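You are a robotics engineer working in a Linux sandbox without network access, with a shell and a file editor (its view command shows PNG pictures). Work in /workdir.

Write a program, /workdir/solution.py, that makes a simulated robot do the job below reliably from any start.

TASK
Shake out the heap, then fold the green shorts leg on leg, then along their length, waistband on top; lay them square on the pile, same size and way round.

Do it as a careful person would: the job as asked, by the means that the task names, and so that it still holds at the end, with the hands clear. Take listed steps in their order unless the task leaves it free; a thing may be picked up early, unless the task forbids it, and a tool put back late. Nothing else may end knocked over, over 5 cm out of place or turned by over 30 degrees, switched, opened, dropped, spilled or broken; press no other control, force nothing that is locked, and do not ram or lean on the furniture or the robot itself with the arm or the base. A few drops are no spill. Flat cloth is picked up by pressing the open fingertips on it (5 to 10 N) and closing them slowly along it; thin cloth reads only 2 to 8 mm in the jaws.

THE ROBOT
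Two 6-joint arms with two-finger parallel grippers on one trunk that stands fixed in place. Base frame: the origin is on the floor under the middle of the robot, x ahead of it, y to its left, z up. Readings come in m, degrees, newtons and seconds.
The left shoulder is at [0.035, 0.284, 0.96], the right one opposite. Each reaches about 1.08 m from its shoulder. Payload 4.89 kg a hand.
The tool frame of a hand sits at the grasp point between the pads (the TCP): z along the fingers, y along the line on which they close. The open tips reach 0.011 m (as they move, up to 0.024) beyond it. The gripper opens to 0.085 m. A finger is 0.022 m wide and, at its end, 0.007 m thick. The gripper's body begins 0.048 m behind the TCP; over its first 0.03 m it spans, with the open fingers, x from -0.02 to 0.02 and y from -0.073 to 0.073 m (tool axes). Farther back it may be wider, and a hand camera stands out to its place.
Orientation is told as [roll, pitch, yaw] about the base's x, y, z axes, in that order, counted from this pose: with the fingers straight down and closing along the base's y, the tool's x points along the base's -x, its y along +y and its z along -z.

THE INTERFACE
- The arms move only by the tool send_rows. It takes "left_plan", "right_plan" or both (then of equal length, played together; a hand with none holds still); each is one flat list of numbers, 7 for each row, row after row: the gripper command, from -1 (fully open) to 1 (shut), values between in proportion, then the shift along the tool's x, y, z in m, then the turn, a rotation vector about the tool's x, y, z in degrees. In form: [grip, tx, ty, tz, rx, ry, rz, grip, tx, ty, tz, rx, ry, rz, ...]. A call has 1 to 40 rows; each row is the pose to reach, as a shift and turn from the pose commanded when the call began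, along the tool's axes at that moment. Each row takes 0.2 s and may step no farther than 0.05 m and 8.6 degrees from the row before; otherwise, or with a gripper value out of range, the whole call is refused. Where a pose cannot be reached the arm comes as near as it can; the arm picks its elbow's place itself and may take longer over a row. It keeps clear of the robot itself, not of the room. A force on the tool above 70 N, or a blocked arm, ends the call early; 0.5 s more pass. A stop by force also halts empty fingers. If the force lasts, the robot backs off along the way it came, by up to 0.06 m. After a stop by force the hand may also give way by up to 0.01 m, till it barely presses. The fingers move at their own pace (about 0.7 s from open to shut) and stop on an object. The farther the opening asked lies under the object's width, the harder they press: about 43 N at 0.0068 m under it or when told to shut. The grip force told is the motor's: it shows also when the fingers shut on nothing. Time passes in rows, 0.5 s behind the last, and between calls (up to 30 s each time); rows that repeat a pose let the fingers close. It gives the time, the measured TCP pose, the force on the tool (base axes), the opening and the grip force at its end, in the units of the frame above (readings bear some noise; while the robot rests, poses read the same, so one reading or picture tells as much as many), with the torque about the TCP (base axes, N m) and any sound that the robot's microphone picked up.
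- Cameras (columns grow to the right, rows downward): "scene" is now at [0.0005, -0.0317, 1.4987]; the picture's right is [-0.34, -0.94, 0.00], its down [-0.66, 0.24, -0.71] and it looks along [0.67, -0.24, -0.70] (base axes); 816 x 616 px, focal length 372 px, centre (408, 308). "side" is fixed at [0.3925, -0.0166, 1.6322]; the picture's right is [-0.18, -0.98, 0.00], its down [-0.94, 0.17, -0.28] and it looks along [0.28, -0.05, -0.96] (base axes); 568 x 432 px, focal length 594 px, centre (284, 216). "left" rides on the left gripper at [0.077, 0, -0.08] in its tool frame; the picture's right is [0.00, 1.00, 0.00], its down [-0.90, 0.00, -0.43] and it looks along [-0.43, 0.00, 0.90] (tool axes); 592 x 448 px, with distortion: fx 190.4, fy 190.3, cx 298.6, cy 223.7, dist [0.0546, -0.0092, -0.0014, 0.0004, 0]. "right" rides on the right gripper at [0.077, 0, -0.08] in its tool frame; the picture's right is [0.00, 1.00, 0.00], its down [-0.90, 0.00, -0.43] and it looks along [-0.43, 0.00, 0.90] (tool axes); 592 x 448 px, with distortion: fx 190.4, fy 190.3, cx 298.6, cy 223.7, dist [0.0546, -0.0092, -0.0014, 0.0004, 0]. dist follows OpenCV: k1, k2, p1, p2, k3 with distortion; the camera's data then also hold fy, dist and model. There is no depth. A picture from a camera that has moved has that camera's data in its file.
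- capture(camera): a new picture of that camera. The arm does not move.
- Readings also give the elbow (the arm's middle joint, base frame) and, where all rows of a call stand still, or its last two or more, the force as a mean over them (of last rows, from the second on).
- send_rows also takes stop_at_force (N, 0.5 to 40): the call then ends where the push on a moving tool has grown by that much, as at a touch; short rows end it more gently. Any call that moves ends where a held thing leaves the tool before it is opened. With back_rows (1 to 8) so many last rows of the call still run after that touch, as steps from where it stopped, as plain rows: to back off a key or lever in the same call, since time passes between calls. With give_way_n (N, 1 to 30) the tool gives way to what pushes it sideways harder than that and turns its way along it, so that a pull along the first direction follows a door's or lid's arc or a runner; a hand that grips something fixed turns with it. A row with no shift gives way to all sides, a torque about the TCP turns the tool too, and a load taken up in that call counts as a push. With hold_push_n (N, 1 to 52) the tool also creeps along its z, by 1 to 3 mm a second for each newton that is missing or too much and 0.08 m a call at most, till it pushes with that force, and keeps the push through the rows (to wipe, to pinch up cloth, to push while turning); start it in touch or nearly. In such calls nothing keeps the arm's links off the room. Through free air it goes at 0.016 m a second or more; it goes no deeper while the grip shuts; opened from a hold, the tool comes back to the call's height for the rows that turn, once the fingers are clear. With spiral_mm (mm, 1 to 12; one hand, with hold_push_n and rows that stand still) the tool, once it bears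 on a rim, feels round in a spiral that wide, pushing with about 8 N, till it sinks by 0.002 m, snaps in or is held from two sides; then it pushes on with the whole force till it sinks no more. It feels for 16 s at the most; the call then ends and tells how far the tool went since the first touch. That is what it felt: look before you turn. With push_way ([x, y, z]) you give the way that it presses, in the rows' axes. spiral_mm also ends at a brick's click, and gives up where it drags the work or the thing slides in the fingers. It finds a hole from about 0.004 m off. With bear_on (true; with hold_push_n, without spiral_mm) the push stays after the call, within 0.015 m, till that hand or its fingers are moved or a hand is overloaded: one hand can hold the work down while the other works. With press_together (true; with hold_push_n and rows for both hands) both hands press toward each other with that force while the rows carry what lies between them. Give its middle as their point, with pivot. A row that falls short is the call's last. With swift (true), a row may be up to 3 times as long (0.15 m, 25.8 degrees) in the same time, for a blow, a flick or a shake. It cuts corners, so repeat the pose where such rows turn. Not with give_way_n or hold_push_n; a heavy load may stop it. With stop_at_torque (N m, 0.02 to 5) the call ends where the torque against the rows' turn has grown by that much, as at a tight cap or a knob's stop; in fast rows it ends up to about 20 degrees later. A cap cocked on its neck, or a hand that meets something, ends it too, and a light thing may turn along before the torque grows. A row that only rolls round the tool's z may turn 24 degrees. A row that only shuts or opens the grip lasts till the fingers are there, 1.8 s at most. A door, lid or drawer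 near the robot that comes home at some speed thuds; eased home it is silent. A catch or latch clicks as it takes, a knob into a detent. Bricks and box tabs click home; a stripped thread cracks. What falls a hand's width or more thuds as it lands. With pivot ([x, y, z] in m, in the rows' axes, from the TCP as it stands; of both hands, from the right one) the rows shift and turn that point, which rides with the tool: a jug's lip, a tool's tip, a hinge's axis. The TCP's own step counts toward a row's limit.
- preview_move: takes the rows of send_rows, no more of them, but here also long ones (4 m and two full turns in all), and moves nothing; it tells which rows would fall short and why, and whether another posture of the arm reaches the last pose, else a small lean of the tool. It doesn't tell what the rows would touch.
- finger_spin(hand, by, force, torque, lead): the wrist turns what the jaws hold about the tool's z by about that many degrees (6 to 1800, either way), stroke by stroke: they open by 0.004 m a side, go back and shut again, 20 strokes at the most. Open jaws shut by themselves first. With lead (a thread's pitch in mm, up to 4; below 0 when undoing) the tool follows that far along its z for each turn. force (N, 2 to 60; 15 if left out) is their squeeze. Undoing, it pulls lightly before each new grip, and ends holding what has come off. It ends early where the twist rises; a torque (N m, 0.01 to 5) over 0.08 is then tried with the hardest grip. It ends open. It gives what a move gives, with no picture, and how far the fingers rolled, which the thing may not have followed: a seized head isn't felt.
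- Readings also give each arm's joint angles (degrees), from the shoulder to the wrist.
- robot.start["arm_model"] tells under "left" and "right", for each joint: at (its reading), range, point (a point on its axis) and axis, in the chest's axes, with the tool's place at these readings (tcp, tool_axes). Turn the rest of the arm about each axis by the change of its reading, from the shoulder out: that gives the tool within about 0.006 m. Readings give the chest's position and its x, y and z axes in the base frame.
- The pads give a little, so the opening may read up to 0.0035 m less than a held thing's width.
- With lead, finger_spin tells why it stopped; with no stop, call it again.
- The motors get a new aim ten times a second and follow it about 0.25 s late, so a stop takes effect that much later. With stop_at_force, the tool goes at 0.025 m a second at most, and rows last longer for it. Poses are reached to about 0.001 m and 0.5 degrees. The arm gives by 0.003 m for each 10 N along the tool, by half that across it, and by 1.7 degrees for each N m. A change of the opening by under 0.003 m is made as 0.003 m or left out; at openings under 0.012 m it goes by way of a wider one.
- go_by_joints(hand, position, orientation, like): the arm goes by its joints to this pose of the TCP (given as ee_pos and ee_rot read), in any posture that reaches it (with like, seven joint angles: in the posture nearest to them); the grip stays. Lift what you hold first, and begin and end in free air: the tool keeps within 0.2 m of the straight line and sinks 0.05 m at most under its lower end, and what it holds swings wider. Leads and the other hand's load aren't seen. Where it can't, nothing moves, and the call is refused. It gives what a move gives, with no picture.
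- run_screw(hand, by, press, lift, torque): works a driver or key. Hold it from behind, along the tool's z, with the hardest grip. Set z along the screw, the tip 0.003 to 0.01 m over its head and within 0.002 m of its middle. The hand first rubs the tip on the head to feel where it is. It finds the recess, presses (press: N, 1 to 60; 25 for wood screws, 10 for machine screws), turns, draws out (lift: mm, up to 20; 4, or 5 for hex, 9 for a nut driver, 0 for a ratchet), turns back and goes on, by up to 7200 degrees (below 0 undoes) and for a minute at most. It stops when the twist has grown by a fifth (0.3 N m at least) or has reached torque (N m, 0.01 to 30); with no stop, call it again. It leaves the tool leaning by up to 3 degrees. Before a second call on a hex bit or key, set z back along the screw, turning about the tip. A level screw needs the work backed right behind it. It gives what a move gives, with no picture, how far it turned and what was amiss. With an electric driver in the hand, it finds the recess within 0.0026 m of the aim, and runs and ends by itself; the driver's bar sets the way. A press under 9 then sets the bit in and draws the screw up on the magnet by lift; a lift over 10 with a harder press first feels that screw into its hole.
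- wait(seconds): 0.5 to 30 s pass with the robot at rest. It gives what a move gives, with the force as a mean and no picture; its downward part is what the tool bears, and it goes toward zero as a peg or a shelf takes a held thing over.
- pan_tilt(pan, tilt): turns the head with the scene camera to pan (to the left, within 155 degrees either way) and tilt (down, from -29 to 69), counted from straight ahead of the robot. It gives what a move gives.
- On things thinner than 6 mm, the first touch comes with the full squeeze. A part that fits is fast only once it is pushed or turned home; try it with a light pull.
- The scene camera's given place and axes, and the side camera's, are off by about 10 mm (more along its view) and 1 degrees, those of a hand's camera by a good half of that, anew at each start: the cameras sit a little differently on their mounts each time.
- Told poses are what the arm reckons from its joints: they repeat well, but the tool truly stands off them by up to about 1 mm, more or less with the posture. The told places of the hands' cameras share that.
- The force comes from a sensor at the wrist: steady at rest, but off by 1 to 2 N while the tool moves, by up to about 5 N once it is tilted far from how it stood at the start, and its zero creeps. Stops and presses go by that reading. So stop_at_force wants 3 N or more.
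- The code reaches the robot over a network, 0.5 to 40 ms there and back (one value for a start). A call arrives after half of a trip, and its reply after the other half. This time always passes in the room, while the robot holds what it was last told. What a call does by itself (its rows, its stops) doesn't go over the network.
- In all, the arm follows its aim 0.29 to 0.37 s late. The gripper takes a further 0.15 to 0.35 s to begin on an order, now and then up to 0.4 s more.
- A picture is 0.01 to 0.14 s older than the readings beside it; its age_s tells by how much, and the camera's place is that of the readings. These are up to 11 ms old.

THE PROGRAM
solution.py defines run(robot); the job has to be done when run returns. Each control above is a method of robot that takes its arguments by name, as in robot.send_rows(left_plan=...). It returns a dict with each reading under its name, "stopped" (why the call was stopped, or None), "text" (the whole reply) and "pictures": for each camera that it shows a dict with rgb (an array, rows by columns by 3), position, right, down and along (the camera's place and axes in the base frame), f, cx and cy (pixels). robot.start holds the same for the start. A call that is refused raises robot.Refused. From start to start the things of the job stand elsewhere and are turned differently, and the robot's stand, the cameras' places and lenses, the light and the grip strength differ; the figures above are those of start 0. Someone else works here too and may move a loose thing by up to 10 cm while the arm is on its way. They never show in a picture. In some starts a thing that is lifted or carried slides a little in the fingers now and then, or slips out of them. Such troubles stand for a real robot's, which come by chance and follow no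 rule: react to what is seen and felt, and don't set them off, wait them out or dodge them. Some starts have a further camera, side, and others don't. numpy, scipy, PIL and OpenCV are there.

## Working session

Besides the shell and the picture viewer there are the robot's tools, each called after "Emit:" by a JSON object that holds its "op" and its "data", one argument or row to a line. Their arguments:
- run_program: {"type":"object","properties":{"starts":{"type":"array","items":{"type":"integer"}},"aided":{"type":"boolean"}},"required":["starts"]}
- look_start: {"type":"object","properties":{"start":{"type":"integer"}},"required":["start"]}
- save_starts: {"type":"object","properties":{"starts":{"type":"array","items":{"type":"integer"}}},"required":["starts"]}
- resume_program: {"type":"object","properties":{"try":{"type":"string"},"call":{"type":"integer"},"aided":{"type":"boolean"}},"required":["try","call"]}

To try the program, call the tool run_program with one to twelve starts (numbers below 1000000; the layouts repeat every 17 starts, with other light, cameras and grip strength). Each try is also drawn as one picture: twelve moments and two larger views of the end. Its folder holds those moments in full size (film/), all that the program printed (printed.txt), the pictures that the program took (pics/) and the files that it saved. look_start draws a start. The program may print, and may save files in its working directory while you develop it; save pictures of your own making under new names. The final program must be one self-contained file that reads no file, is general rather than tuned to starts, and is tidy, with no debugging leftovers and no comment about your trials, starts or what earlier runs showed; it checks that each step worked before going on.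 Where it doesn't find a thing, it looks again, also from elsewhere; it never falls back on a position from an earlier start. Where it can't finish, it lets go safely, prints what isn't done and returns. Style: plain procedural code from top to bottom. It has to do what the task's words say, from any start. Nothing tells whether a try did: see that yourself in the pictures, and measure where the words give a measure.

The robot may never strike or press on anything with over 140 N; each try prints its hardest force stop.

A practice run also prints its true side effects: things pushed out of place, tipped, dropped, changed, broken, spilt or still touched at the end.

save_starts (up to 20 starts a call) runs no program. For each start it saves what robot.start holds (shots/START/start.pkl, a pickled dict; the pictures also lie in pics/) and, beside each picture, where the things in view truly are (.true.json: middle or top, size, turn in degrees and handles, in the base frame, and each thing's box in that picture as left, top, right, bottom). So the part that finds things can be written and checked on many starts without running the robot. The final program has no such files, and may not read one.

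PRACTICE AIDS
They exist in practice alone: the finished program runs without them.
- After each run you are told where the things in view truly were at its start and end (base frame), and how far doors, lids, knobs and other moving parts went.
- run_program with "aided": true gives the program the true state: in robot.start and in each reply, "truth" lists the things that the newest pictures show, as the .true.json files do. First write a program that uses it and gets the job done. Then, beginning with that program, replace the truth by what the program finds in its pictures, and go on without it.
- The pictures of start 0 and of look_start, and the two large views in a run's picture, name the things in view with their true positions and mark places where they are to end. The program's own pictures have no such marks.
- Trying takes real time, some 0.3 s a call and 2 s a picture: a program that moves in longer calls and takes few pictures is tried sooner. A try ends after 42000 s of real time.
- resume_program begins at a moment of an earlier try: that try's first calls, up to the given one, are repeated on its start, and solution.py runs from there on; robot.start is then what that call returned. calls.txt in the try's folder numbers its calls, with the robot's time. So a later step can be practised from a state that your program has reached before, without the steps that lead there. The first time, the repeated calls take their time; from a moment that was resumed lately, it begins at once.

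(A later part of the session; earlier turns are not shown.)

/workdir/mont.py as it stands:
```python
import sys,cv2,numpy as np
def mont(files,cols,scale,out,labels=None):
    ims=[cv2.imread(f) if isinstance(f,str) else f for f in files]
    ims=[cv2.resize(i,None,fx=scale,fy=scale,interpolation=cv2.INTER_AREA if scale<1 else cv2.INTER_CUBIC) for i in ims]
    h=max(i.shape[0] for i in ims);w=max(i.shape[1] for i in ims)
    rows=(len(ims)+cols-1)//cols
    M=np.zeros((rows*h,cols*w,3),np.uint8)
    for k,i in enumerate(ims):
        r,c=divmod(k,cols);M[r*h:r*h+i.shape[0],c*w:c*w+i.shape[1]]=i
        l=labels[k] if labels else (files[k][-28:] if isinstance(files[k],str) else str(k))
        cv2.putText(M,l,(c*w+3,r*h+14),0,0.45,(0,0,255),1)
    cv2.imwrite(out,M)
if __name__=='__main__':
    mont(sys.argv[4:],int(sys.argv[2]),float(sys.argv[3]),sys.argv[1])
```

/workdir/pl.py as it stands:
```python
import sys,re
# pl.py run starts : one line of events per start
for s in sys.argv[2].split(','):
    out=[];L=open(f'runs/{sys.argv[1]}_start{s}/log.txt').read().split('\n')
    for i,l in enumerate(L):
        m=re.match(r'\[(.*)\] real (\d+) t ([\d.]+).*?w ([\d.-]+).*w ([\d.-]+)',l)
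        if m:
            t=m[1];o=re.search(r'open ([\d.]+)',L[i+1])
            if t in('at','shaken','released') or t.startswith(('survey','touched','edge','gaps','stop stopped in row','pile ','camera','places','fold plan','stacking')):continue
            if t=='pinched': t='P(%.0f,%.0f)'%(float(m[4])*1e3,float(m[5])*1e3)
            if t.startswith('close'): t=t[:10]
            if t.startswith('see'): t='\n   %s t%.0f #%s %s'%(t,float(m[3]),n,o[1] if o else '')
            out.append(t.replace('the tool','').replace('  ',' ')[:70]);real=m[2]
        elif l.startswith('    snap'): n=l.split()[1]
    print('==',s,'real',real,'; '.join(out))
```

```bash
cd /workdir; cat fw.py; cat e8.py; cat e9.py; python pl.py 019 72,71 | cut -c1-200
```

```text
import sys,glob,pickle,cv2,numpy as np,re
sys.path.insert(0,'/workdir')
import solution as so
# evaluates find_waist on all saved "see spread" pictures
rows=[]
for d in sorted(glob.glob('runs/01[56789]_start*')+glob.glob('runs/02*_start*')):
    try: L=open(d+'/log.txt').read().split('\n')
    except: continue
    n=None
    for l in L:
        if l.startswith('    snap'): n=int(l.split()[1])
        if l.startswith('[see spread'):
            f=glob.glob(f'{d}/snap_{n:02d}_*')[0];p=pickle.load(open(f,'rb'))
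            if p['S'].get('flat') is None or not p.get('truth'): continue
            so.S.update(p['S']);so.S['reading']=p['reading'];q=so.analyse(p,f.split('_')[3])
            ring=so.shorts_in(q,so.to_base(so.S['flat'],[-.13,0]),.4,.002)
            if ring is None: continue
            out=[];so.log=lambda t:out.append(t);so.dev_waist=lambda *a:0
            e=so.find_waist(q,ring)
            W=np.array(p['truth']['own_corners'])[2:,:2];fr=so.waist_frame(W[np.argsort(-W[:,1])])
            uv=so.to_frame(fr,ring);near=np.abs(uv[:,1])<.12
            over=uv[near,0].max() if near.any() else 9
            cd=[np.linalg.norm(ring-w,axis=1).min() for w in W]
            best=max(out,key=lambda t:float(t.split()[1])) if out else 'edge -9'
            err=np.linalg.norm(e[[0,-1],None]-W,axis=2).min(1).round(3) if e is not None else ''
            rows.append((float(best.split()[1]),d[5:]+'#%d'%n,best,'| W %.3f over %.3f cd %.3f %.3f ang %.0f'%(np.linalg.norm(W[0]-W[1]),over,*cd,fr[2]-so.S['flat'][2]),err))
for r in sorted(rows,key=lambda r:r[0]):
    if r[0]>0.2 or (float(r[3].split()[2])>.3 and float(r[3].split()[4])<.03): print(*r[1:])
import sys,glob,pickle,numpy as np
sys.path.insert(0,'/workdir')
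import solution as so
np.set_printoptions(precision=3,suppress=True,linewidth=200)
for f in sorted(glob.glob('runs/01[789]_start*/snap_*_left_released.pkl')):
    p=pickle.load(open(f,'rb'));t=p['truth']
    if t['centre'][2]<0.785 or t['lies_open']>.35 or t['lies_open']<.22 or t['top_z']>.9: continue
    P=p['S']['pile']
    print(f[5:24],'open',t['lies_open'],'top',t['top_z'],'corners',so.to_frame(P,np.array(t['corners'])[:,:2]).ravel(),'neck',so.to_frame(P,t['neck'][:2]))
import sys,glob,pickle,cv2,numpy as np
sys.path.insert(0,'/workdir')
import solution as so
from mont import mont
# waist close-ups
ims=[];lab=[]
run=sys.argv[1]
for a in sys.argv[2:]:
  s,ns=a.split(':')
  for n in ns.split(','):
    f=glob.glob(f'runs/{run}_start{s}/snap_{int(n):02d}_*.pkl')[0]
    p=pickle.load(open(f,'rb'));so.S.update(p['S']);p=so.analyse(p,f.split('_')[3])
    W=np.array(p['truth']['own_corners'])[2:,:2];W=W[np.argsort(-W[:,1])];fr=so.waist_frame(W)
    xy=so.to_base(fr,np.stack(np.meshgrid(np.linspace(.04,-.14,234),np.linspace(.24,-.24,624),indexing='ij'),-1))
    im=so.sample(p,'rgb',xy,.745)[...,::-1].astype(np.float32);g=np.median(im[so.sample(p,'green',xy,.745)>.5])
    ims.append(np.clip((im/g-.45)*230,0,255).astype(np.uint8));lab.append('%s %s %.3f'%(s,n,np.linalg.norm(W[0]-W[1])))
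mont(ims,3,1,'tmp/a.png',lab)
== 72 real 4365 layout 4 variant skip; 
  see heap t36 #7 0.19; P(7,85); hang 0.535; P(5,3); stretched 0.535 2.0; depth 0.34 low 0.073 back 0.34 height 0.10; spread; 
  see spread t84 #12 0.57; waist 0.83 error [0.018 0.002]; corners [[-0.005, 0.009], [0.0, -0.002]]; P(4,3); stretched 0.321 1.8; smoothed; 
  see flat 0.224 [[0.017, 0.279], [0.054, 0.302]] t121 #15 0.92; corners [[0.017, 0.012], [0.009, 0.004]]; P(4,4); folded; 
  see half [0.16 0.238 0.248] [-0.496 -0.276] [0.009 0.008] 0.104 t14; pushed [ 0.137 -0.102]; 
  see half [0.159 0.234 0.251] [-0.497 -0.277] [0.008 0.007] 0.104 t1; sides [-0.207 -0.029] edge -0.232 lower -0.232; P(8,8); stretched 0.178 1.2; pack up; on pile; 
  see stacked [ 0.001 -0.308] [0.287 0.01 ] t197 #26 0.26; P(8,46); 
  see taken off t224 #27 0.18; pushed [-0.139 0.102]; end offset [-0.006 0.005]
== 71 real 5310 layout 3 variant two; pushed [-0.029 0.147]; 
  see heap t49 #8 0.19; P(10,85); hang 0.350; P(6,5); hang 0.710; P(5,3); stretched 0.570 1.6; depth 0.48 low -0.036 back 0.45 height 0.14; spread; 
  see spread t128 #15 0.77; waist 0.75 error [0.018 0.01 ]; corners [[0.004, 0.005], [0.0, 0.0]]; P(4,4); stretched 0.325 2.0; smoothed; 
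  see flat 0.219 [[0.027, 0.275], [0.033, 0.29]] t168 #18 0.91; corners [[0.01, 0.003], [0.006, 0.0]]; P(4,4); folded; 
  see half [0.169 0.237 0.258] [-0.49 -0.269] [0.013 0.011] 0.109 t18; pushed [-0.007 -0.184]; 
  see half [0.169 0.24 0.26 ] [-0.492 -0.27 ] [0.011 0.012] 0.109 t21; sides [-0.198 -0.028] edge -0.236 lower -0.216; P(8,8); stretched 0.172 1.1; pack up; on pile; 
  see stacked [ 0.001 -0.308] [0.286 0.01 ] t240 #29 0.28; P(8,45); 
  see taken off t271 #31 0.18; pushed [0.038 0.026]; end offset [ 0.002 -0.008]
```

```bash
cd /workdir; python tv.py 4 420 019 72:15,17,25p 71:18,20,28p 69:17,19 2>&1 | tail -3; python pl.py 019 69,74,77,81 | cut -c1-160 | grep -E "==|flat|half|stacked"
```

```text
== 69 real 4476 layout 1 variant two; pushed [0.039 0.145]; 
  see flat 0.226 [[0.03, 0.283], [0.042, 0.297]] t160 #18 0.93; corners [[0.012, 0.001], [0.002, -0.004]]; P(4,4); folded; 
  see half [0.164 0.243 0.256] [-0.496 -0.285] [0.012 0.002] 0.109 t1; pushed [-0.062 -0.232]; 
  see half [0.167 0.242 0.255] [-0.502 -0.279] [0.012 0.002] 0.109 t2; sides [-0.211 -0.028] edge -0.236 lower -0.229; P(7,8); stretched 0.184 1.5; pack up; on 
  see stacked [-0.001 -0.308] [ 0.277 -0.002] t234 #29 0.27; pushed [0.024 0.089]; end offset [-0.   0.002]
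== 74 real 5383 layout 6 variant skip; 
  see flat 0.198 [[0.013, 0.27], [0.051, 0.231]] t172 #21 0.83; stroked right; 
  see flat 0.223 [[0.008, 0.263], [0.063, 0.324]] t186 #22 0.93; corners [[-0.004, -0.0], [-0.009, -0.004]]; P(5,8); folded; 
  see half [0.176 0.24 0.262] [-0.511 -0.259] [0.008 0.011] 0.115 t20; pushed [-0.02 -0.196]; pushed [-0.057 -0.019]; 
  see half [0.176 0.239 0.263] [-0.508 -0.259] [0.007 0.011] 0.115 t2; sides [-0.203 -0.03 ] edge -0.238 lower -0.221; P(11,8); stretched 0.177 1.0; pack up; on
  see stacked [-0.  -0.305] [0.292 0.004] t278 #34 0.27; pushed [0.022 0.198]; pushed [0.072 0.019]; end offset [0.006 0.004]
== 77 real 4813 layout 9 variant two; pushed [-0.012 0.149]; 
  see flat 0.218 [[0.032, 0.27], [0.047, 0.298]] t169 #19 0.91; stroked left; 
  see flat 0.220 [[0.036, 0.28], [0.043, 0.296]] t183 #20 0.92; corners [[0.007, 0.002], [0.007, -0.001]]; P(4,3); folded; 
  see half [0.179 0.247 0.258] [-0.494 -0.277] [0.005 0.001] 0.112 t2; pushed [-0.023 -0.203]; 
  see half [0.177 0.246 0.257] [-0.492 -0.274] [0.004 0.003] 0.112 t2; sides [-0.221 -0.03 ] edge -0.249 lower -0.239; P(8,8); stretched 0.196 1.0; pack up; on 
  see stacked [ 0.004 -0.302] [ 0.285 -0.004] t255 #31 0.29; pushed [0.02 0.058]; end offset [-0.017 -0.002]
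== 81 real 5402 layout 13 variant skip; 
  see flat 0.211 [[0.008, 0.256], [0.036, 0.279]] t195 #21 0.91; corners [[0.005, -0.014], [-0.007, 0.003]]; P(3,3); folded; 
  see half [0.186 0.247 0.248] [-0.502 -0.259] [0.009 0.013] 0.109 t2; pushed [ 0.066 -0.255]; pushed [ 0.099 -0.015]; 
  see half [0.19 0.248 0.251] [-0.502 -0.258] [0.009 0.015] 0.109 t25; sides [-0.224 -0.03 ] edge -0.249 lower -0.242; P(10,8); stretched 0.205 0.6; pack up; on
  see stacked [ 0.006 -0.302] [ 0.296 -0.011] t283 #33 0.28; pushed [-0.07  0.258]; pushed [-0.102 0.027]; end offset [-0.   0.006]
```

View /workdir/tmp/a.png

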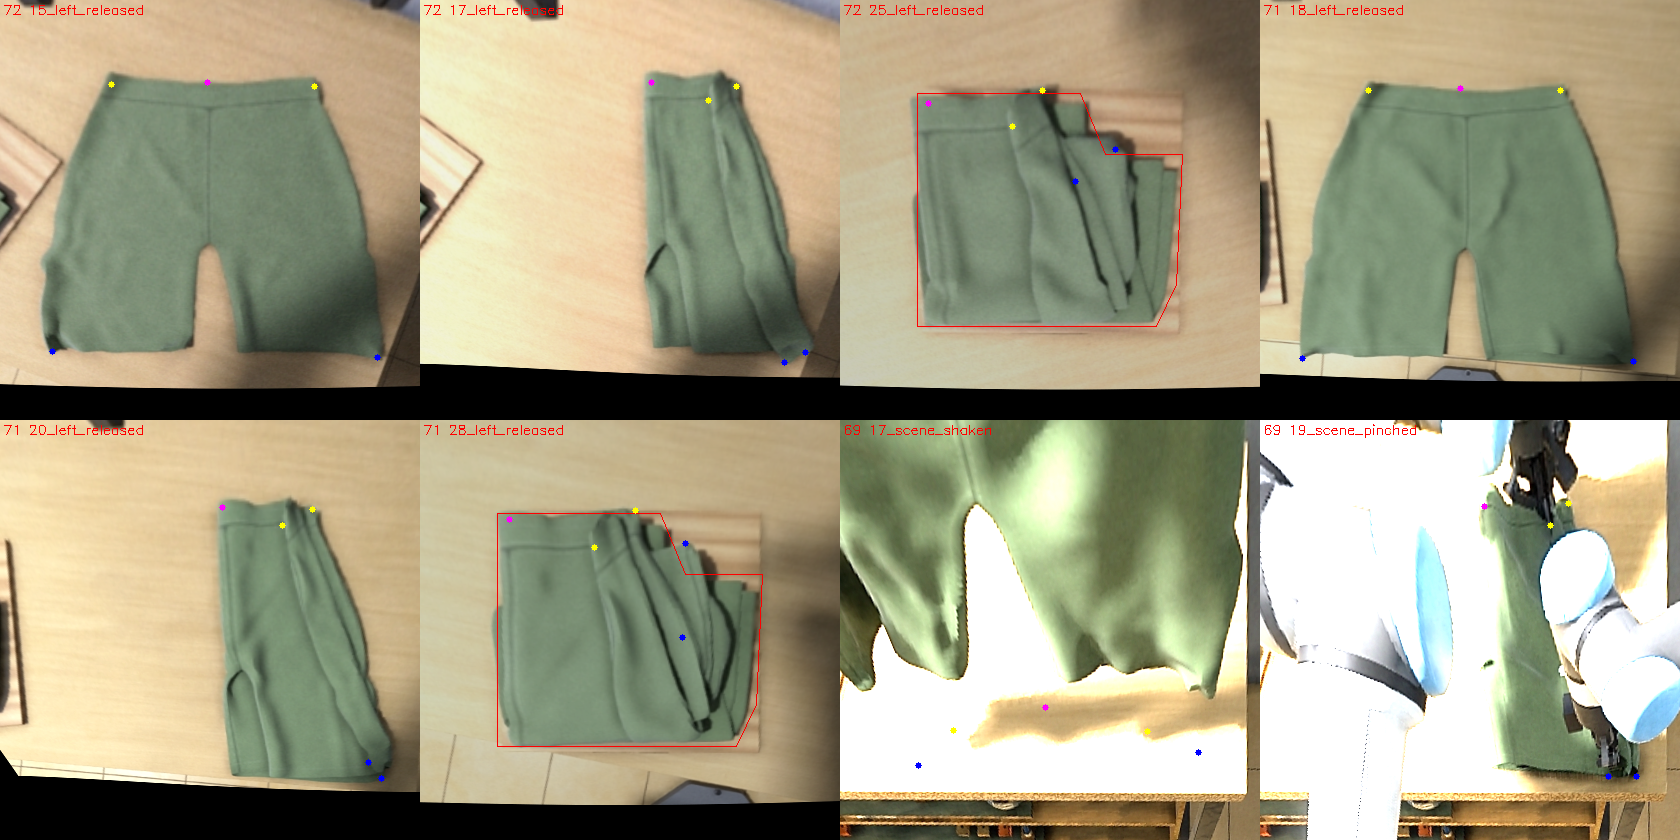

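```bash
cd /workdir; for s in 72 71 77 69; do grep -A1 -E "^\[(see flat|see half|folded|released|pinched|at|stroked)" runs/019_start$s/log.txt | grep -v "^--" | tail -32 | head -22 | cut -c1-250; echo; done | head -70
```

```text
[at] real 1562 t 95.8 | l [0.598, 0.349, 0.772, 1.609, -1.38, -0.739] f [-2.4, -4.3, 18.6] w 0.0459 | r [0.817, 0.102, 0.767, 81.793, 1.24, 7.904] f [0.5, -0.3, 0.6] w 0.0443
    H [[0.473, 0.261, 0.741], [0.572, -0.282, 0.752]] W [[0.848, 0.1, 0.741], [0.602, 0.37, 0.76]] neck [0.728, 0.251, 0.742] open 0.6 top 0.808 corners [[0.451, 0.325, 0.753], [0.566, -0.28, 0.763], [0.848, 0.1, 0.741], [0.603, 0.37, 0.75]]
[pinched] real 1718 t 100.0 | l [0.599, 0.348, 0.776, 2.004, -1.489, -0.352] f [4.7, -8.3, 7.3] w 0.0043 | r [0.815, 0.105, 0.768, 81.822, 0.914, 8.456] f [-5.5, 4.7, 7.5] w 0.0032
    H [[0.473, 0.261, 0.741], [0.575, -0.278, 0.752]] W [[0.819, 0.108, 0.741], [0.604, 0.35, 0.762]] neck [0.731, 0.25, 0.742] open 0.59 top 0.806 corners [[0.455, 0.325, 0.754], [0.571, -0.276, 0.764], [0.758, -0.07, 0.744], [0.638, 0.348, 0.753]]
[released] real 2213 t 117.1 | l [0.76, 0.284, 0.914, -20.0, 0.265, 0.436] f [-0.4, -0.2, 0.0] w 0.0440 | r [0.881, -0.052, 0.914, 60.084, 4.999, 1.28] f [-0.2, 0.0, -0.6] w 0.0443
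    H [[0.302, 0.216, 0.756], [0.484, -0.312, 0.756]] W [[0.884, -0.051, 0.75], [0.768, 0.277, 0.748]] neck [0.828, 0.123, 0.742] open 0.92 top 0.769 corners [[0.301, 0.222, 0.742], [0.484, -0.312, 0.756], [0.884, -0.051, 0.75], [0.771, 0.282, 0.764]
[see flat 0.224 [[0.017, 0.279], [0.054, 0.302]]] real 2223 t 121.3 | l [0.628, 0.047, 1.222, 19.7, -0.316, -0.007] f [-0.6, 0.3, 0.3] w 0.0853 | r [0.521, -0.397, 1.102, 45.0, -0.283, -0.141] f [0.0, -0.5, -0.1] w 0.0443
    H [[0.302, 0.216, 0.756], [0.484, -0.312, 0.756]] W [[0.884, -0.051, 0.75], [0.768, 0.277, 0.748]] neck [0.828, 0.123, 0.742] open 0.92 top 0.769 corners [[0.301, 0.222, 0.742], [0.484, -0.312, 0.756], [0.884, -0.051, 0.75], [0.771, 0.282, 0.764]
[at] real 2273 t 128.2 | l [0.773, 0.263, 0.767, -20.02, 7.227, -2.951] f [-0.4, -0.4, 1.7] w 0.0421 | r [0.34, 0.215, 0.767, 109.586, -5.138, 14.73] f [1.0, -0.9, 0.8] w 0.0413
    H [[0.295, 0.228, 0.751], [0.484, -0.312, 0.756]] W [[0.884, -0.051, 0.75], [0.768, 0.277, 0.748]] neck [0.828, 0.123, 0.742] open 0.93 top 0.768 corners [[0.295, 0.228, 0.751], [0.484, -0.312, 0.756], [0.884, -0.051, 0.75], [0.771, 0.281, 0.764]
[pinched] real 2407 t 132.7 | l [0.773, 0.262, 0.768, -20.113, 6.974, -2.766] f [-3.0, -1.8, 5.5] w 0.0035 | r [0.341, 0.216, 0.768, 109.846, -4.895, 14.712] f [4.7, -0.5, 6.1] w 0.0035
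    H [[0.311, 0.22, 0.754], [0.489, -0.303, 0.756]] W [[0.885, -0.039, 0.75], [0.763, 0.27, 0.755]] neck [0.831, 0.133, 0.741] open 0.9 top 0.779 corners [[0.313, 0.232, 0.752], [0.494, -0.306, 0.744], [0.886, -0.039, 0.741], [0.794, 0.258, 0.743]]
[folded] real 2564 t 137.4 | l [0.848, -0.006, 0.778, 59.973, 13.434, -7.531] f [-2.0, -1.4, 2.7] w 0.0035 | r [0.497, -0.25, 0.778, 110.387, 5.099, -14.001] f [-0.7, 2.9, 5.3] w 0.0035
    H [[0.476, -0.265, 0.76], [0.491, -0.315, 0.753]] W [[0.882, -0.041, 0.75], [0.839, -0.016, 0.765]] neck [0.826, 0.1, 0.771] open 0.43 top 0.788 corners [[0.417, -0.073, 0.757], [0.491, -0.315, 0.753], [0.883, -0.039, 0.741], [0.826, 0.107, 0.753
[released] real 2699 t 141.7 | l [0.9, -0.036, 0.897, 59.959, 13.483, -7.447] f [-0.4, 0.3, 0.1] w 0.0265 | r [0.517, -0.305, 0.895, 110.134, 4.705, -14.252] f [-1.5, 0.3, -0.8] w 0.0265
    H [[0.468, -0.295, 0.751], [0.497, -0.322, 0.744]] W [[0.885, -0.054, 0.749], [0.845, -0.017, 0.762]] neck [0.842, 0.085, 0.768] open 0.43 top 0.79 corners [[0.417, -0.074, 0.757], [0.513, -0.328, 0.746], [0.885, -0.054, 0.749], [0.839, 0.098, 0.
[see half [0.16  0.238 0.248] [-0.496 -0.276] [0.009 0.008] 0.104] real 2727 t 144.2 | l [0.641, -0.054, 1.192, 20.09, 4.261, -2.909] f [-0.4, -0.1, 1.0] w 0.0853 | r [0.519, -0.398, 1.101, 44.9, 0.141, -0.142] f [-0.1, -0.1, -0.5] w 0.0265
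    H [[0.468, -0.295, 0.751], [0.497, -0.322, 0.744]] W [[0.885, -0.054, 0.749], [0.846, -0.017, 0.763]] neck [0.842, 0.085, 0.768] open 0.44 top 0.791 corners [[0.417, -0.074, 0.757], [0.513, -0.328, 0.746], [0.885, -0.054, 0.749], [0.839, 0.098, 0
[see half [0.159 0.234 0.251] [-0.497 -0.277] [0.008 0.007] 0.104] real 2807 t 167.9 | l [0.642, -0.054, 1.19, 20.3, 4.133, -2.519] f [0.0, -0.1, 0.8] w 0.0853 | r [0.52, -0.399, 1.101, 45.3, 0.142, -0.141] f [-0.2, -0.5, -0.4] w 0.0265
    H [[0.468, -0.295, 0.751], [0.497, -0.322, 0.744]] W [[0.885, -0.054, 0.749], [0.846, -0.017, 0.763]] neck [0.842, 0.085, 0.768] open 0.44 top 0.791 corners [[0.417, -0.074, 0.757], [0.513, -0.328, 0.746], [0.885, -0.054, 0.749], [0.839, 0.098, 0
[at] real 2851 t 172.4 | l [0.599, -0.022, 0.764, -68.414, 5.833, -15.007] f [0.1, 0.8, 3.7] w 0.0724 | r [0.669, -0.196, 0.765, 112.286, -5.94, 14.749] f [1.5, -1.7, 2.7] w 0.0724
    H [[0.468, -0.294, 0.752], [0.497, -0.322, 0.744]] W [[0.885, -0.053, 0.749], [0.845, -0.017, 0.763]] neck [0.842, 0.085, 0.769] open 0.43 top 0.791 corners [[0.417, -0.074, 0.757], [0.513, -0.328, 0.746], [0.885, -0.053, 0.749], [0.838, 0.098, 0

[at] real 2677 t 140.0 | l [0.826, 0.213, 0.766, -35.403, -1.514, 1.322] f [0.7, 0.6, 1.3] w 0.0440 | r [0.853, -0.112, 0.766, 45.002, -1.414, -1.556] f [-0.2, 0.2, 1.8] w 0.0445
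    H [[0.419, 0.287, 0.68], [0.433, -0.27, 0.723]] W [[0.874, -0.137, 0.741], [0.836, 0.228, 0.747]] neck [0.86, 0.052, 0.742] open 0.8 top 0.77 corners [[0.403, 0.294, 0.692], [0.422, -0.275, 0.731], [0.874, -0.137, 0.741], [0.838, 0.234, 0.741]]
[pinched] real 2978 t 147.4 | l [0.826, 0.21, 0.767, -35.5, -1.465, 1.045] f [-0.8, -4.6, 6.9] w 0.0045 | r [0.852, -0.11, 0.768, 44.895, -1.558, -1.129] f [-1.0, 4.6, 7.0] w 0.0045
    H [[0.418, 0.285, 0.681], [0.433, -0.267, 0.727]] W [[0.864, -0.12, 0.743], [0.825, 0.211, 0.749]] neck [0.866, 0.055, 0.742] open 0.8 top 0.771 corners [[0.402, 0.292, 0.694], [0.424, -0.274, 0.737], [0.864, -0.12, 0.743], [0.848, 0.199, 0.749]]
[released] real 3335 t 164.0 | l [0.893, 0.248, 0.915, -35.0, -0.082, 0.057] f [0.4, 1.5, -0.7] w 0.0440 | r [0.921, -0.11, 0.913, 44.78, 7.21, 1.26] f [0.3, 0.6, -0.3] w 0.0440
    H [[0.422, 0.315, 0.727], [0.466, -0.251, 0.748]] W [[0.919, -0.087, 0.741], [0.89, 0.243, 0.75]] neck [0.908, 0.086, 0.742] open 0.91 top 0.767 corners [[0.419, 0.321, 0.739], [0.466, -0.251, 0.748], [0.921, -0.094, 0.748], [0.892, 0.244, 0.758]
[see flat 0.219 [[0.027, 0.275], [0.033, 0.29]]] real 3344 t 167.7 | l [0.666, 0.066, 1.221, 5.004, 4.793, -1.984] f [0.3, 0.5, -0.2] w 0.0853 | r [0.52, -0.398, 1.1, 45.4, 0.212, 0.072] f [-0.3, 0.5, -0.2] w 0.0440
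    H [[0.422, 0.315, 0.727], [0.466, -0.251, 0.748]] W [[0.919, -0.087, 0.741], [0.89, 0.243, 0.75]] neck [0.908, 0.086, 0.742] open 0.91 top 0.767 corners [[0.419, 0.321, 0.739], [0.466, -0.251, 0.748], [0.921, -0.094, 0.748], [0.892, 0.244, 0.758]
[at] real 3371 t 173.8 | l [0.879, 0.226, 0.768, -35.1, 14.481, -10.178] f [0.7, 0.6, 0.8] w 0.0425 | r [0.473, 0.299, 0.768, 95.2, -2.538, 27.885] f [1.0, 1.0, 2.3] w 0.0413
    H [[0.42, 0.315, 0.731], [0.466, -0.251, 0.748]] W [[0.919, -0.087, 0.741], [0.89, 0.242, 0.75]] neck [0.908, 0.086, 0.742] open 0.91 top 0.768 corners [[0.419, 0.322, 0.743], [0.466, -0.251, 0.748], [0.921, -0.094, 0.748], [0.889, 0.243, 0.741]]
[pinched] real 3460 t 177.6 | l [0.879, 0.226, 0.769, -34.716, 14.823, -10.388] f [-3.4, -2.3, 6.6] w 0.0045 | r [0.475, 0.3, 0.769, 94.875, -1.93, 28.038] f [4.7, -0.9, 8.5] w 0.0035
    H [[0.435, 0.297, 0.753], [0.467, -0.246, 0.752]] W [[0.919, -0.086, 0.742], [0.879, 0.227, 0.751]] neck [0.91, 0.089, 0.742] open 0.88 top 0.772 corners [[0.435, 0.297, 0.753], [0.467, -0.246, 0.752], [0.919, -0.088, 0.752], [0.906, 0.217, 0.748
[folded] real 3585 t 182.2 | l [0.89, -0.037, 0.776, 44.787, 10.639, -10.575] f [-1.1, 0.5, 1.7] w 0.0045 | r [0.511, -0.183, 0.777, 95.573, 1.272, -15.048] f [1.2, 1.6, 2.2] w 0.0035
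    H [[0.493, -0.198, 0.747], [0.469, -0.251, 0.75]] W [[0.919, -0.087, 0.742], [0.887, -0.044, 0.76]] neck [0.906, 0.072, 0.765] open 0.45 top 0.78 corners [[0.452, 0.007, 0.753], [0.469, -0.251, 0.75], [0.918, -0.089, 0.752], [0.906, 0.076, 0.755]
[released] real 3696 t 186.5 | l [0.932, -0.079, 0.896, 45.043, 25.617, -12.52] f [-0.3, 0.1, 0.9] w 0.0265 | r [0.516, -0.242, 0.894, 95.247, 0.983, -14.973] f [-0.7, 0.3, -0.9] w 0.0265
    H [[0.497, -0.24, 0.754], [0.473, -0.265, 0.742]] W [[0.923, -0.107, 0.742], [0.891, -0.058, 0.763]] neck [0.913, 0.047, 0.765] open 0.45 top 0.787 corners [[0.458, -0.008, 0.753], [0.473, -0.265, 0.742], [0.922, -0.109, 0.752], [0.912, 0.057, 0.
[see half [0.169 0.237 0.258] [-0.49  -0.269] [0.013 0.011] 0.109] real 3709 t 188.9 | l [0.651, -0.038, 1.186, 4.961, 8.99, -5.098] f [0.2, 0.1, -0.8] w 0.0853 | r [0.521, -0.397, 1.101, 45.2, 0.071, -0.212] f [0.2, 0.3, -0.3] w 0.0265
    H [[0.497, -0.24, 0.754], [0.473, -0.265, 0.742]] W [[0.923, -0.107, 0.742], [0.891, -0.058, 0.762]] neck [0.913, 0.047, 0.765] open 0.45 top 0.786 corners [[0.458, -0.008, 0.753], [0.473, -0.265, 0.742], [0.922, -0.109, 0.752], [0.912, 0.057, 0.
[see half [0.169 0.24  0.26 ] [-0.492 -0.27 ] [0.011 0.012] 0.109] real 3778 t 212.0 | l [0.65, -0.036, 1.191, 5.161, 8.637, -5.404] f [0.2, 0.8, -0.2] w 0.0853 | r [0.52, -0.398, 1.101, 44.901, -0.071, -0.353] f [-0.1, 0.1, -0.1] w 0.0265
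    H [[0.497, -0.24, 0.754], [0.473, -0.265, 0.742]] W [[0.923, -0.107, 0.742], [0.891, -0.058, 0.762]] neck [0.913, 0.047, 0.765] open 0.45 top 0.786 corners [[0.458, -0.008, 0.753], [0.473, -0.265, 0.742], [0.922, -0.109, 0.752], [0.912, 0.057, 0.
[at] real 3809 t 217.1 | l [0.647, -0.006, 0.764, -80.557, 2.995, -16.229] f [-0.5, 0.4, 1.3] w 0.0725 | r [0.676, -0.183, 0.764, 99.315, -2.783, 16.365] f [0.4, 0.6, 4.4] w 0.0727
    H [[0.498, -0.239, 0.754], [0.473, -0.265, 0.742]] W [[0.923, -0.107, 0.742], [0.889, -0.058, 0.762]] neck [0.912, 0.046, 0.765] open 0.45 top 0.786 corners [[0.458, -0.008, 0.752], [0.473, -0.265, 0.742], [0.922, -0.109, 0.752], [0.911, 0.056, 0

[released] real 2520 t 130.8 | l [0.819, 0.075, 1.022, 0.341, 4.509, -1.47] f [-0.4, -0.2, -0.1] w 0.0851 | r [0.514, -0.213, 1.018, -69.972, 15.131, 0.138] f [-0.2, 0.3, 0.0] w 0.0851
    H [[0.435, -0.208, 0.692], [0.456, 0.36, 0.741]] W [[0.866, 0.243, 0.749], [0.856, -0.107, 0.763]] neck [0.863, 0.068, 0.743] open 0.77 top 0.781 corners [[0.429, 0.347, 0.741], [0.428, -0.221, 0.693], [0.861, -0.115, 0.762], [0.866, 0.243, 0.749
[at] real 2585 t 140.6 | l [0.848, 0.216, 0.767, -40.5, -1.597, 1.364] f [0.3, -0.4, 1.6] w 0.0445 | r [0.846, -0.096, 0.766, 39.802, -1.549, -1.421] f [-0.5, -0.6, 0.8] w 0.0440
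    H [[0.434, -0.208, 0.692], [0.456, 0.36, 0.741]] W [[0.865, 0.246, 0.741], [0.859, -0.108, 0.748]] neck [0.863, 0.068, 0.743] open 0.77 top 0.781 corners [[0.429, 0.347, 0.741], [0.428, -0.221, 0.693], [0.862, -0.116, 0.742], [0.865, 0.246, 0.741
[pinched] real 2899 t 148.2 | l [0.848, 0.214, 0.769, -40.399, -1.359, 1.026] f [0.0, -2.8, 6.2] w 0.0048 | r [0.845, -0.096, 0.767, 39.793, -1.626, -0.704] f [-1.7, 3.8, 7.4] w 0.0048
    H [[0.431, -0.204, 0.694], [0.456, 0.359, 0.742]] W [[0.858, 0.227, 0.744], [0.847, -0.096, 0.749]] neck [0.873, 0.066, 0.744] open 0.77 top 0.783 corners [[0.43, 0.345, 0.745], [0.424, -0.218, 0.695], [0.871, -0.079, 0.749], [0.858, 0.227, 0.744
[released] real 3282 t 165.5 | l [0.92, 0.24, 0.914, -40.2, -0.024, 0.282] f [-0.1, -0.6, -0.3] w 0.0445 | r [0.917, -0.117, 0.917, 40.196, 7.282, 1.46] f [-0.2, 0.2, -0.5] w 0.0445
    H [[0.458, -0.246, 0.75], [0.443, 0.319, 0.752]] W [[0.914, 0.215, 0.741], [0.919, -0.114, 0.75]] neck [0.928, 0.06, 0.742] open 0.91 top 0.769 corners [[0.443, 0.319, 0.752], [0.46, -0.257, 0.742], [0.92, -0.115, 0.741], [0.92, 0.223, 0.755]]
[see flat 0.218 [[0.032, 0.27], [0.047, 0.298]]] real 3292 t 169.2 | l [0.675, 0.076, 1.221, 0.019, 4.902, -1.894] f [-0.1, -0.4, -0.2] w 0.0851 | r [0.52, -0.389, 1.101, 44.8, 0.142, 0.282] f [-0.2, 0.1, 0.0] w 0.0445
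    H [[0.458, -0.246, 0.75], [0.443, 0.319, 0.752]] W [[0.914, 0.215, 0.741], [0.919, -0.114, 0.75]] neck [0.928, 0.06, 0.742] open 0.91 top 0.769 corners [[0.443, 0.319, 0.752], [0.46, -0.257, 0.742], [0.92, -0.115, 0.741], [0.92, 0.223, 0.755]]
[stroked left] real 3369 t 180.0 | l [0.662, 0.343, 0.819, -89.639, 0.199, 15.002] f [-0.5, -0.6, -0.3] w 0.0000 | r [0.52, -0.39, 1.102, 44.9, 0.212, -0.213] f [-0.2, 0.3, -0.1] w 0.0445
    H [[0.458, -0.246, 0.75], [0.443, 0.324, 0.746]] W [[0.912, 0.222, 0.741], [0.919, -0.114, 0.75]] neck [0.926, 0.063, 0.742] open 0.92 top 0.769 corners [[0.448, 0.335, 0.75], [0.46, -0.257, 0.742], [0.92, -0.115, 0.741], [0.917, 0.228, 0.756]]
[see flat 0.220 [[0.036, 0.28], [0.043, 0.296]]] real 3379 t 183.1 | l [0.674, 0.074, 1.221, 0.041, 4.801, -1.393] f [-0.1, -0.1, -0.3] w 0.0851 | r [0.519, -0.39, 1.101, 45.3, -0.281, -0.284] f [-0.5, 0.0, 0.2] w 0.0445
    H [[0.458, -0.246, 0.75], [0.443, 0.324, 0.746]] W [[0.912, 0.222, 0.741], [0.919, -0.114, 0.75]] neck [0.926, 0.063, 0.742] open 0.92 top 0.769 corners [[0.448, 0.335, 0.75], [0.46, -0.257, 0.742], [0.92, -0.115, 0.741], [0.917, 0.228, 0.756]]
[at] real 3418 t 189.9 | l [0.896, 0.207, 0.769, -40.132, 13.638, -11.75] f [0.2, 0.2, 1.1] w 0.0423 | r [0.488, 0.305, 0.769, 90.075, 0.055, 28.3] f [0.5, 0.0, 0.0] w 0.0417
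    H [[0.458, -0.246, 0.75], [0.443, 0.324, 0.744]] W [[0.912, 0.222, 0.741], [0.919, -0.114, 0.75]] neck [0.926, 0.063, 0.742] open 0.92 top 0.769 corners [[0.447, 0.336, 0.746], [0.46, -0.257, 0.742], [0.92, -0.115, 0.741], [0.918, 0.237, 0.744]]
[pinched] real 3508 t 193.8 | l [0.896, 0.205, 0.77, -40.0, 13.865, -11.634] f [-1.8, 0.9, 5.8] w 0.0036 | r [0.49, 0.308, 0.769, 89.675, 0.618, 27.997] f [3.8, -2.8, 8.0] w 0.0031
    H [[0.464, -0.238, 0.749], [0.457, 0.328, 0.751]] W [[0.899, 0.204, 0.741], [0.919, -0.107, 0.75]] neck [0.928, 0.072, 0.742] open 0.89 top 0.764 corners [[0.465, 0.337, 0.757], [0.467, -0.249, 0.742], [0.921, -0.109, 0.741], [0.907, 0.221, 0.743
[folded] real 3644 t 198.5 | l [0.894, -0.062, 0.78, 40.035, 14.279, -9.9] f [-1.5, -0.9, 2.8] w 0.0031 | r [0.503, -0.193, 0.776, 90.36, -0.198, -15.102] f [0.0, 1.8, 9.7] w 0.0031
    H [[0.463, -0.247, 0.751], [0.478, -0.195, 0.759]] W [[0.895, -0.071, 0.75], [0.919, -0.106, 0.75]] neck [0.923, 0.039, 0.763] open 0.46 top 0.776 corners [[0.465, 0.0, 0.751], [0.465, -0.256, 0.742], [0.92, -0.107, 0.741], [0.922, 0.049, 0.749]]
[released] real 3746 t 202.5 | l [0.933, -0.108, 0.898, 40.117, 31.927, -16.359] f [-0.3, 1.0, 0.3] w 0.0263 | r [0.502, -0.253, 0.893, 90.487, 0.031, -15.1] f [-0.4, 0.0, -0.3] w 0.0260
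    H [[0.465, -0.264, 0.752], [0.475, -0.231, 0.768]] W [[0.906, -0.102, 0.763], [0.925, -0.127, 0.749]] neck [0.927, 0.024, 0.762] open 0.47 top 0.785 corners [[0.465, -0.013, 0.752], [0.467, -0.272, 0.742], [0.926, -0.131, 0.741], [0.926, 0.035, 0

[pinched] real 1527 t 98.0 | l [0.64, 0.254, 0.766, 100.611, 0.976, -1.954] f [-0.1, 1.9, 8.2] w 0.0028 | r [0.724, -0.185, 1.175, -69.99, -4.898, 19.613] f [0.1, 0.1, -1.7] w 0.0025
```

```bash
cd /workdir; cat mock3.py; sed -n 50,75p runs/019_start72/calls.txt | cut -c1-150
```

```text
"""Kinematic stand-in with drawn pictures: checks crashes, row limits, reach, arm gap."""
import sys,copy,pickle,glob,importlib,io,os,collections
import numpy as np,cv2
from scipy.spatial.transform import Rotation as Rot
sys.path.insert(0,'/workdir')
import solution as so
from solution import S,to_base,way
RUN={0:'006_start0',1:'006_start1',2:'006_start2',3:'006_start3',4:'006_start4',5:'006_start5',6:'006_start6',7:'006_start7',8:'006_start8',9:'006_start9',10:'007_start27',11:'006_start11',12:'007_start29',13:'007_start30',14:'007_start31',15:'006_start15',16:'007_start33'}
FLAT=np.array([[0,.195],[0,-.195],[.275,-.277],[.46,-.29],[.475,-.02],[.27,0],[.475,.02],[.46,.29],[.275,.277]])*[-1,1]
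HEAP=np.array([[-.13,0],[-.02,-.13],[.11,-.08],[.06,.12],[-.05,.07]])
u,v=np.meshgrid(np.arange(592),np.arange(448))
RAYS=cv2.undistortPoints(np.stack([u,v],-1).reshape(-1,1,2).astype(np.float32),np.array([[190.4,0,298.6],[0,190.3,223.7],[0,0,1]]),np.array([0.0546,-0.0092,-0.0014,0.0004,0])).reshape(448,592,2)
np.set_printoptions(precision=2,suppress=True)
class Mock:
    class Refused(Exception): pass
    def __init__(s,i):
        s.start=pickle.load(open(f'/workdir/shots/{i}/start.pkl','rb'))
        s.r=copy.deepcopy(s.start); s.r['pictures']={};s.calls=0;s.stage='survey';s.bad=collections.defaultdict(float)
        s.real=[pickle.load(open(glob.glob(f'/workdir/runs/{RUN[i]}/snap_0%d_*'%k)[0],'rb')) for k in (1,2,3)]
        s.lean=collections.defaultdict(float);s.shape=None;s.seam=None
    def send_rows(s,left_plan=None,right_plan=None,swift=False,**kw):
        s.calls+=1;s.r['stopped']=None
        for h,pl in (('left',left_plan),('right',right_plan)):
            if pl is None: continue
            a=np.reshape(pl,(-1,7));assert 1<=len(a)<=40
            p0=np.array(s.r[h+'_ee_pos']);R0=Rot.from_euler('xyz',s.r[h+'_ee_rot'],degrees=True).as_matrix()@so.DOWN;lp,lR=p0,R0
            for row in a:
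                assert -1<=row[0]<=1
                p=p0+R0@row[1:4];R=R0@Rot.from_rotvec(row[4:],degrees=True).as_matrix();k=3 if swift else 1
                assert np.linalg.norm(p-lp)<=0.05*k and np.degrees(Rot.from_matrix(lR.T@R).magnitude())<=8.6*k,(s.stage,np.linalg.norm(p-lp))
                lp,lR=p,R
                if 'stop_at_force' in kw and p[2]<.752: p[2]=.751;s.r['stopped']='force'
                s.r[h+'_ee_pos']=list(p.round(4));s.r[h+'_ee_rot']=list(Rot.from_matrix(R@so.DOWN).as_euler('xyz',degrees=True).round(1))
                old=S['reading'];S['reading']=s.r;ps=so.pose_of(h);room=so.posture(h,ps)[0];S['reading']=old
                if room<-.004 and room<s.bad.get((s.stage,h),(0,))[0]: s.bad[s.stage,h]=(round(float(room),3),ps.round(2).tolist())
                if s.r['stopped']: break
            s.r[h+'_gripper_width']=max((1-row[0])/2*0.085,0.004)
            s.lean[s.stage,h]=max(s.lean[s.stage,h],np.hypot(*ps[4:]))
        s.r['time']+=len(a)*0.2+0.5
        return copy.deepcopy(s.r)
    def pan_tilt(s,pan,tilt): return copy.deepcopy(s.r)
    def capture(s,camera):
        if s.real: return {'pictures':{camera:s.real.pop(0)}}
        if camera=='scene':
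            p=dict(s.start['pictures']['left']);p.update(position=np.array([0,0,1.5]),right=np.array([0,-1.,0]),down=np.array([-.707,0,-.707]),along=np.array([.707,0,-.707]))
        else:
            R=Rot.from_euler('xyz',s.r[camera+'_ee_rot'],degrees=True).as_matrix()@so.DOWN
            p=dict(s.start['pictures'][camera]);p.update(position=np.array(s.r[camera+'_ee_pos'])+R@[.077,0,-.08],right=R@[0,1,0],down=R@[-.9026,0,-.4305],along=R@[-.4305,0,.9026])
        d=p['along']+RAYS[...,:1]*p['right']+RAYS[...,1:]*p['down'];d[...,2]=np.minimum(d[...,2],-1e-3)
        im=np.zeros((448,592,3),np.float32)+[200,170,118]
        for poly,z,seam in ((s.shape,.746,s.seam),(to_base(s.pile,so.PACK),.78,None)):
            if poly is None: continue
            xy=p['position'][:2]+d[...,:2]*((z-p['position'][2])/d[...,2:])
            m=np.zeros((2000,2000),np.float32);px=lambda q:((q+[0,1])*1000).round().astype(np.int32)
            cv2.fillPoly(m,[px(poly)],1);k=np.ones_like(m)
            if seam is not None: cv2.line(k,*map(tuple,px(seam).tolist()),.85,3)
            q=((xy+[0,1])*1000).astype(np.float32)
            a=cv2.remap(m,q[...,0],q[...,1],1)[...,None];im=im*(1-a)+a*np.array([70,115,80])*cv2.remap(k,q[...,0],q[...,1],1)[...,None]
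        p['rgb']=im.astype(np.uint8)
        return {'pictures':{camera:p}}
COL={'spread':(200,200,200),'lay_flat':(0,160,0),'fold_leg_on_leg':(255,0,0)};IMS=[]
HALF=FLAT[[1,2,3,4,5]];HALF=np.vstack([HALF,[0,0]])
def trial(i,variant,seed=0,verbose=False):
    importlib.reload(so);global S;S=so.S
    m=Mock(i);rng=np.random.default_rng(seed+100*i);last={'n':0};times=collections.Counter();shapes=[];piles=[];gaps=collections.defaultdict(lambda:1)
    def log(t):
        if verbose or t.startswith(('trouble','gaps','short','stacking')): print("   ",m.stage," ".join(t.split())[:330])
        if t.startswith('pushed'):
            m.pile=m.pile+np.r_[np.array(t[8:-1].split(),float),0];piles.append(m.pile.copy())
    so.log=log;so.keep=lambda *a:None;so.dev_begin=lambda:S.update(abort=0,variant=variant,test=False);so.dev_waist=lambda e,r:e;so.dev_corners=lambda c:0
    so.hanging=lambda f,t:(np.array([rng.choice([-.08,.08])]),np.array([0.6 if m.stage=="take_lowest_point" else rng.choice([.28,.45,.6])]))
    ft=so.find_things
    def find_things(*a):
        m.pile,heap=ft(*a);m.shape=heap+HEAP;return m.pile.copy(),heap
    so.find_things=find_things
    bp=so.best_place
    def best_place(*a):
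        f,c=bp(*a)
        if m.stage=='take_lowest_point': m.shape=to_base(f,[[-.03,0],[.1,-.07],[.25,-.05],[.25,.05],[.1,.07]]);m.seam=None
        return f,c
    so.best_place=best_place
    rt=so.route
    def route(*a):
        rows=rt(*a)
        if rows: gaps[m.stage]=min(gaps[m.stage],*[so.arm_gap(r) for r in rows])
        return rows
    so.route=route
    def wrap(name,after,before=None):
        fn=getattr(so,name)
        def w(*a):
            if before: before()
            old=m.stage;m.stage=name;t=m.r['time'];r=fn(*a);m.stage=old;times[name]+=round(m.r['time']-t)
            after(r)
            if name in COL: shapes.append((COL[name],m.shape))
            return r
        setattr(so,name,w)
    def spread():
        last['n']+=1;f=S['flat']
        if last['n']<3:
            side=rng.choice([-1,1]);m.shape=to_base(f,[[-.02,side*.1],[-.2,side*.24],[-.4,side*.2],[-.4,-side*.2],[-.25,-side*.15]]);m.seam=None;return
        f=np.r_[to_base(f,[rng.uniform(-.08,-.01),rng.uniform(-.03,.03)]),f[2]+rng.uniform(-12,12)]
        m.shape=to_base(f,[[0,.19],[0,-.19],[-.25,-.23],[-.33,0],[-.25,.23]]);m.seam=to_base(f,[[-.034,.2],[-.034,-.2]])
    def flat(_,k=.29): f=S['flat'];m.shape=to_base(f,np.c_[FLAT[:,0],np.clip(FLAT[:,1],-k,k)]);m.seam=to_base(f,[[-.034,.2],[-.034,-.2]])
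    def half(_): m.shape=to_base(S['flat'],HALF);m.seam=None
    def gone(_): m.shape=None
    def none(r): pass
    for n,a in (('survey',none),('open_up',none),('take_lowest_point',none),('lay_flat',lambda _:flat(_,.22)),('stroke_outward',flat),('fold_leg_on_leg',half),('slide_pile',none),('bring_pile_near',none),('fold_onto_pile',gone)): wrap(n,a)
    wrap('spread',none,spread)
    m.stage='look'
    inj=os.environ.get('INJ')
    if inj:
        name,k=inj.split(':');fn0=getattr(so,name);cnt=[0]
        so.dev_begin=lambda:S.update(abort=1e9,variant=variant,test=False)
        def bad(*a,**kw):
            r=fn0(*a,**kw);cnt[0]+=1
            if cnt[0]==int(k): raise so.Trouble('injected')
            return r
        setattr(so,name,bad)
        def down(_): m.shape=S['shorts']+HEAP;m.seam=None;last['n']=0
        wrap('let_go',down)
    so.run(m)
    print(i,variant,'t',round(m.r['time']),'calls',m.calls,list(times.values()),'flat',S['flat'].round(2),'aside %.2f'%np.linalg.norm(S['aside']),'offset',S['offset'].round(2),'gaps',{k[:8]:round(float(g),2) for k,g in gaps.items() if g<.05})
    for k,b in m.bad.items():
        if b[0]<-.015: print('      ',k,b)
    im=np.full((270,340,3),255,np.uint8);px=lambda q:np.c_[(1.1-q[:,1])*200,(1.35-q[:,0])*200].astype(np.int32)
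    for n,o in S['edges']: cv2.polylines(im,[px(np.array([n*o+2*n[::-1]*[1,-1],n*o-2*n[::-1]*[1,-1]]))],False,(0,0,255))
    cv2.fillPoly(im,[px(to_base(S['pile'],so.PACK))],(0,100,0))
    for p in piles[:-1]: cv2.polylines(im,[px(to_base(p,so.MIDDLE+so.BOARD*[[1,1],[1,-1],[-1,-1],[-1,1]]))],True,(0,200,255))
    for c,q in shapes: cv2.polylines(im,[px(q)],True,c)
    for h in so.HANDS: cv2.circle(im,tuple(px(so.BASE[h][None])[0].tolist()),200,(150,200,200))
    cv2.putText(im,str(i),(5,15),0,.5,(0,0,0));IMS.append(im)
if __name__=='__main__':
    for i in map(int,sys.argv[1].split(',')):
        for vv in sys.argv[2].split(','): trial(i,getattr(so,vv,vv),int(sys.argv[3]) if len(sys.argv)>3 else 0,len(sys.argv)>4)
    from mont import mont
    mont(IMS,5,1,'tmp/a.png')
50 108.0 s capture
51 113.0 s send_rows
52 114.7 s send_rows
53 115.6 s send_rows
54 117.1 s send_rows
55 121.3 s send_rows
56 121.3 s capture
57 126.2 s send_rows
58 128.2 s send_rows
59 132.7 s send_rows
60 137.4 s send_rows
61 137.4 s capture
62 139.9 s send_rows
63 141.7 s send_rows
64 144.2 s send_rows
65 144.2 s capture
66 144.3 s capture
67 147.8 s send_rows
68 147.8 s capture
69 152.4 s send_rows
70 153.5 s send_rows
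71 157.2 s send_rows
72 160.2 s send_rows
73 161.9 s send_rows
74 165.0 s send_rows
75 165.0 s capture
```

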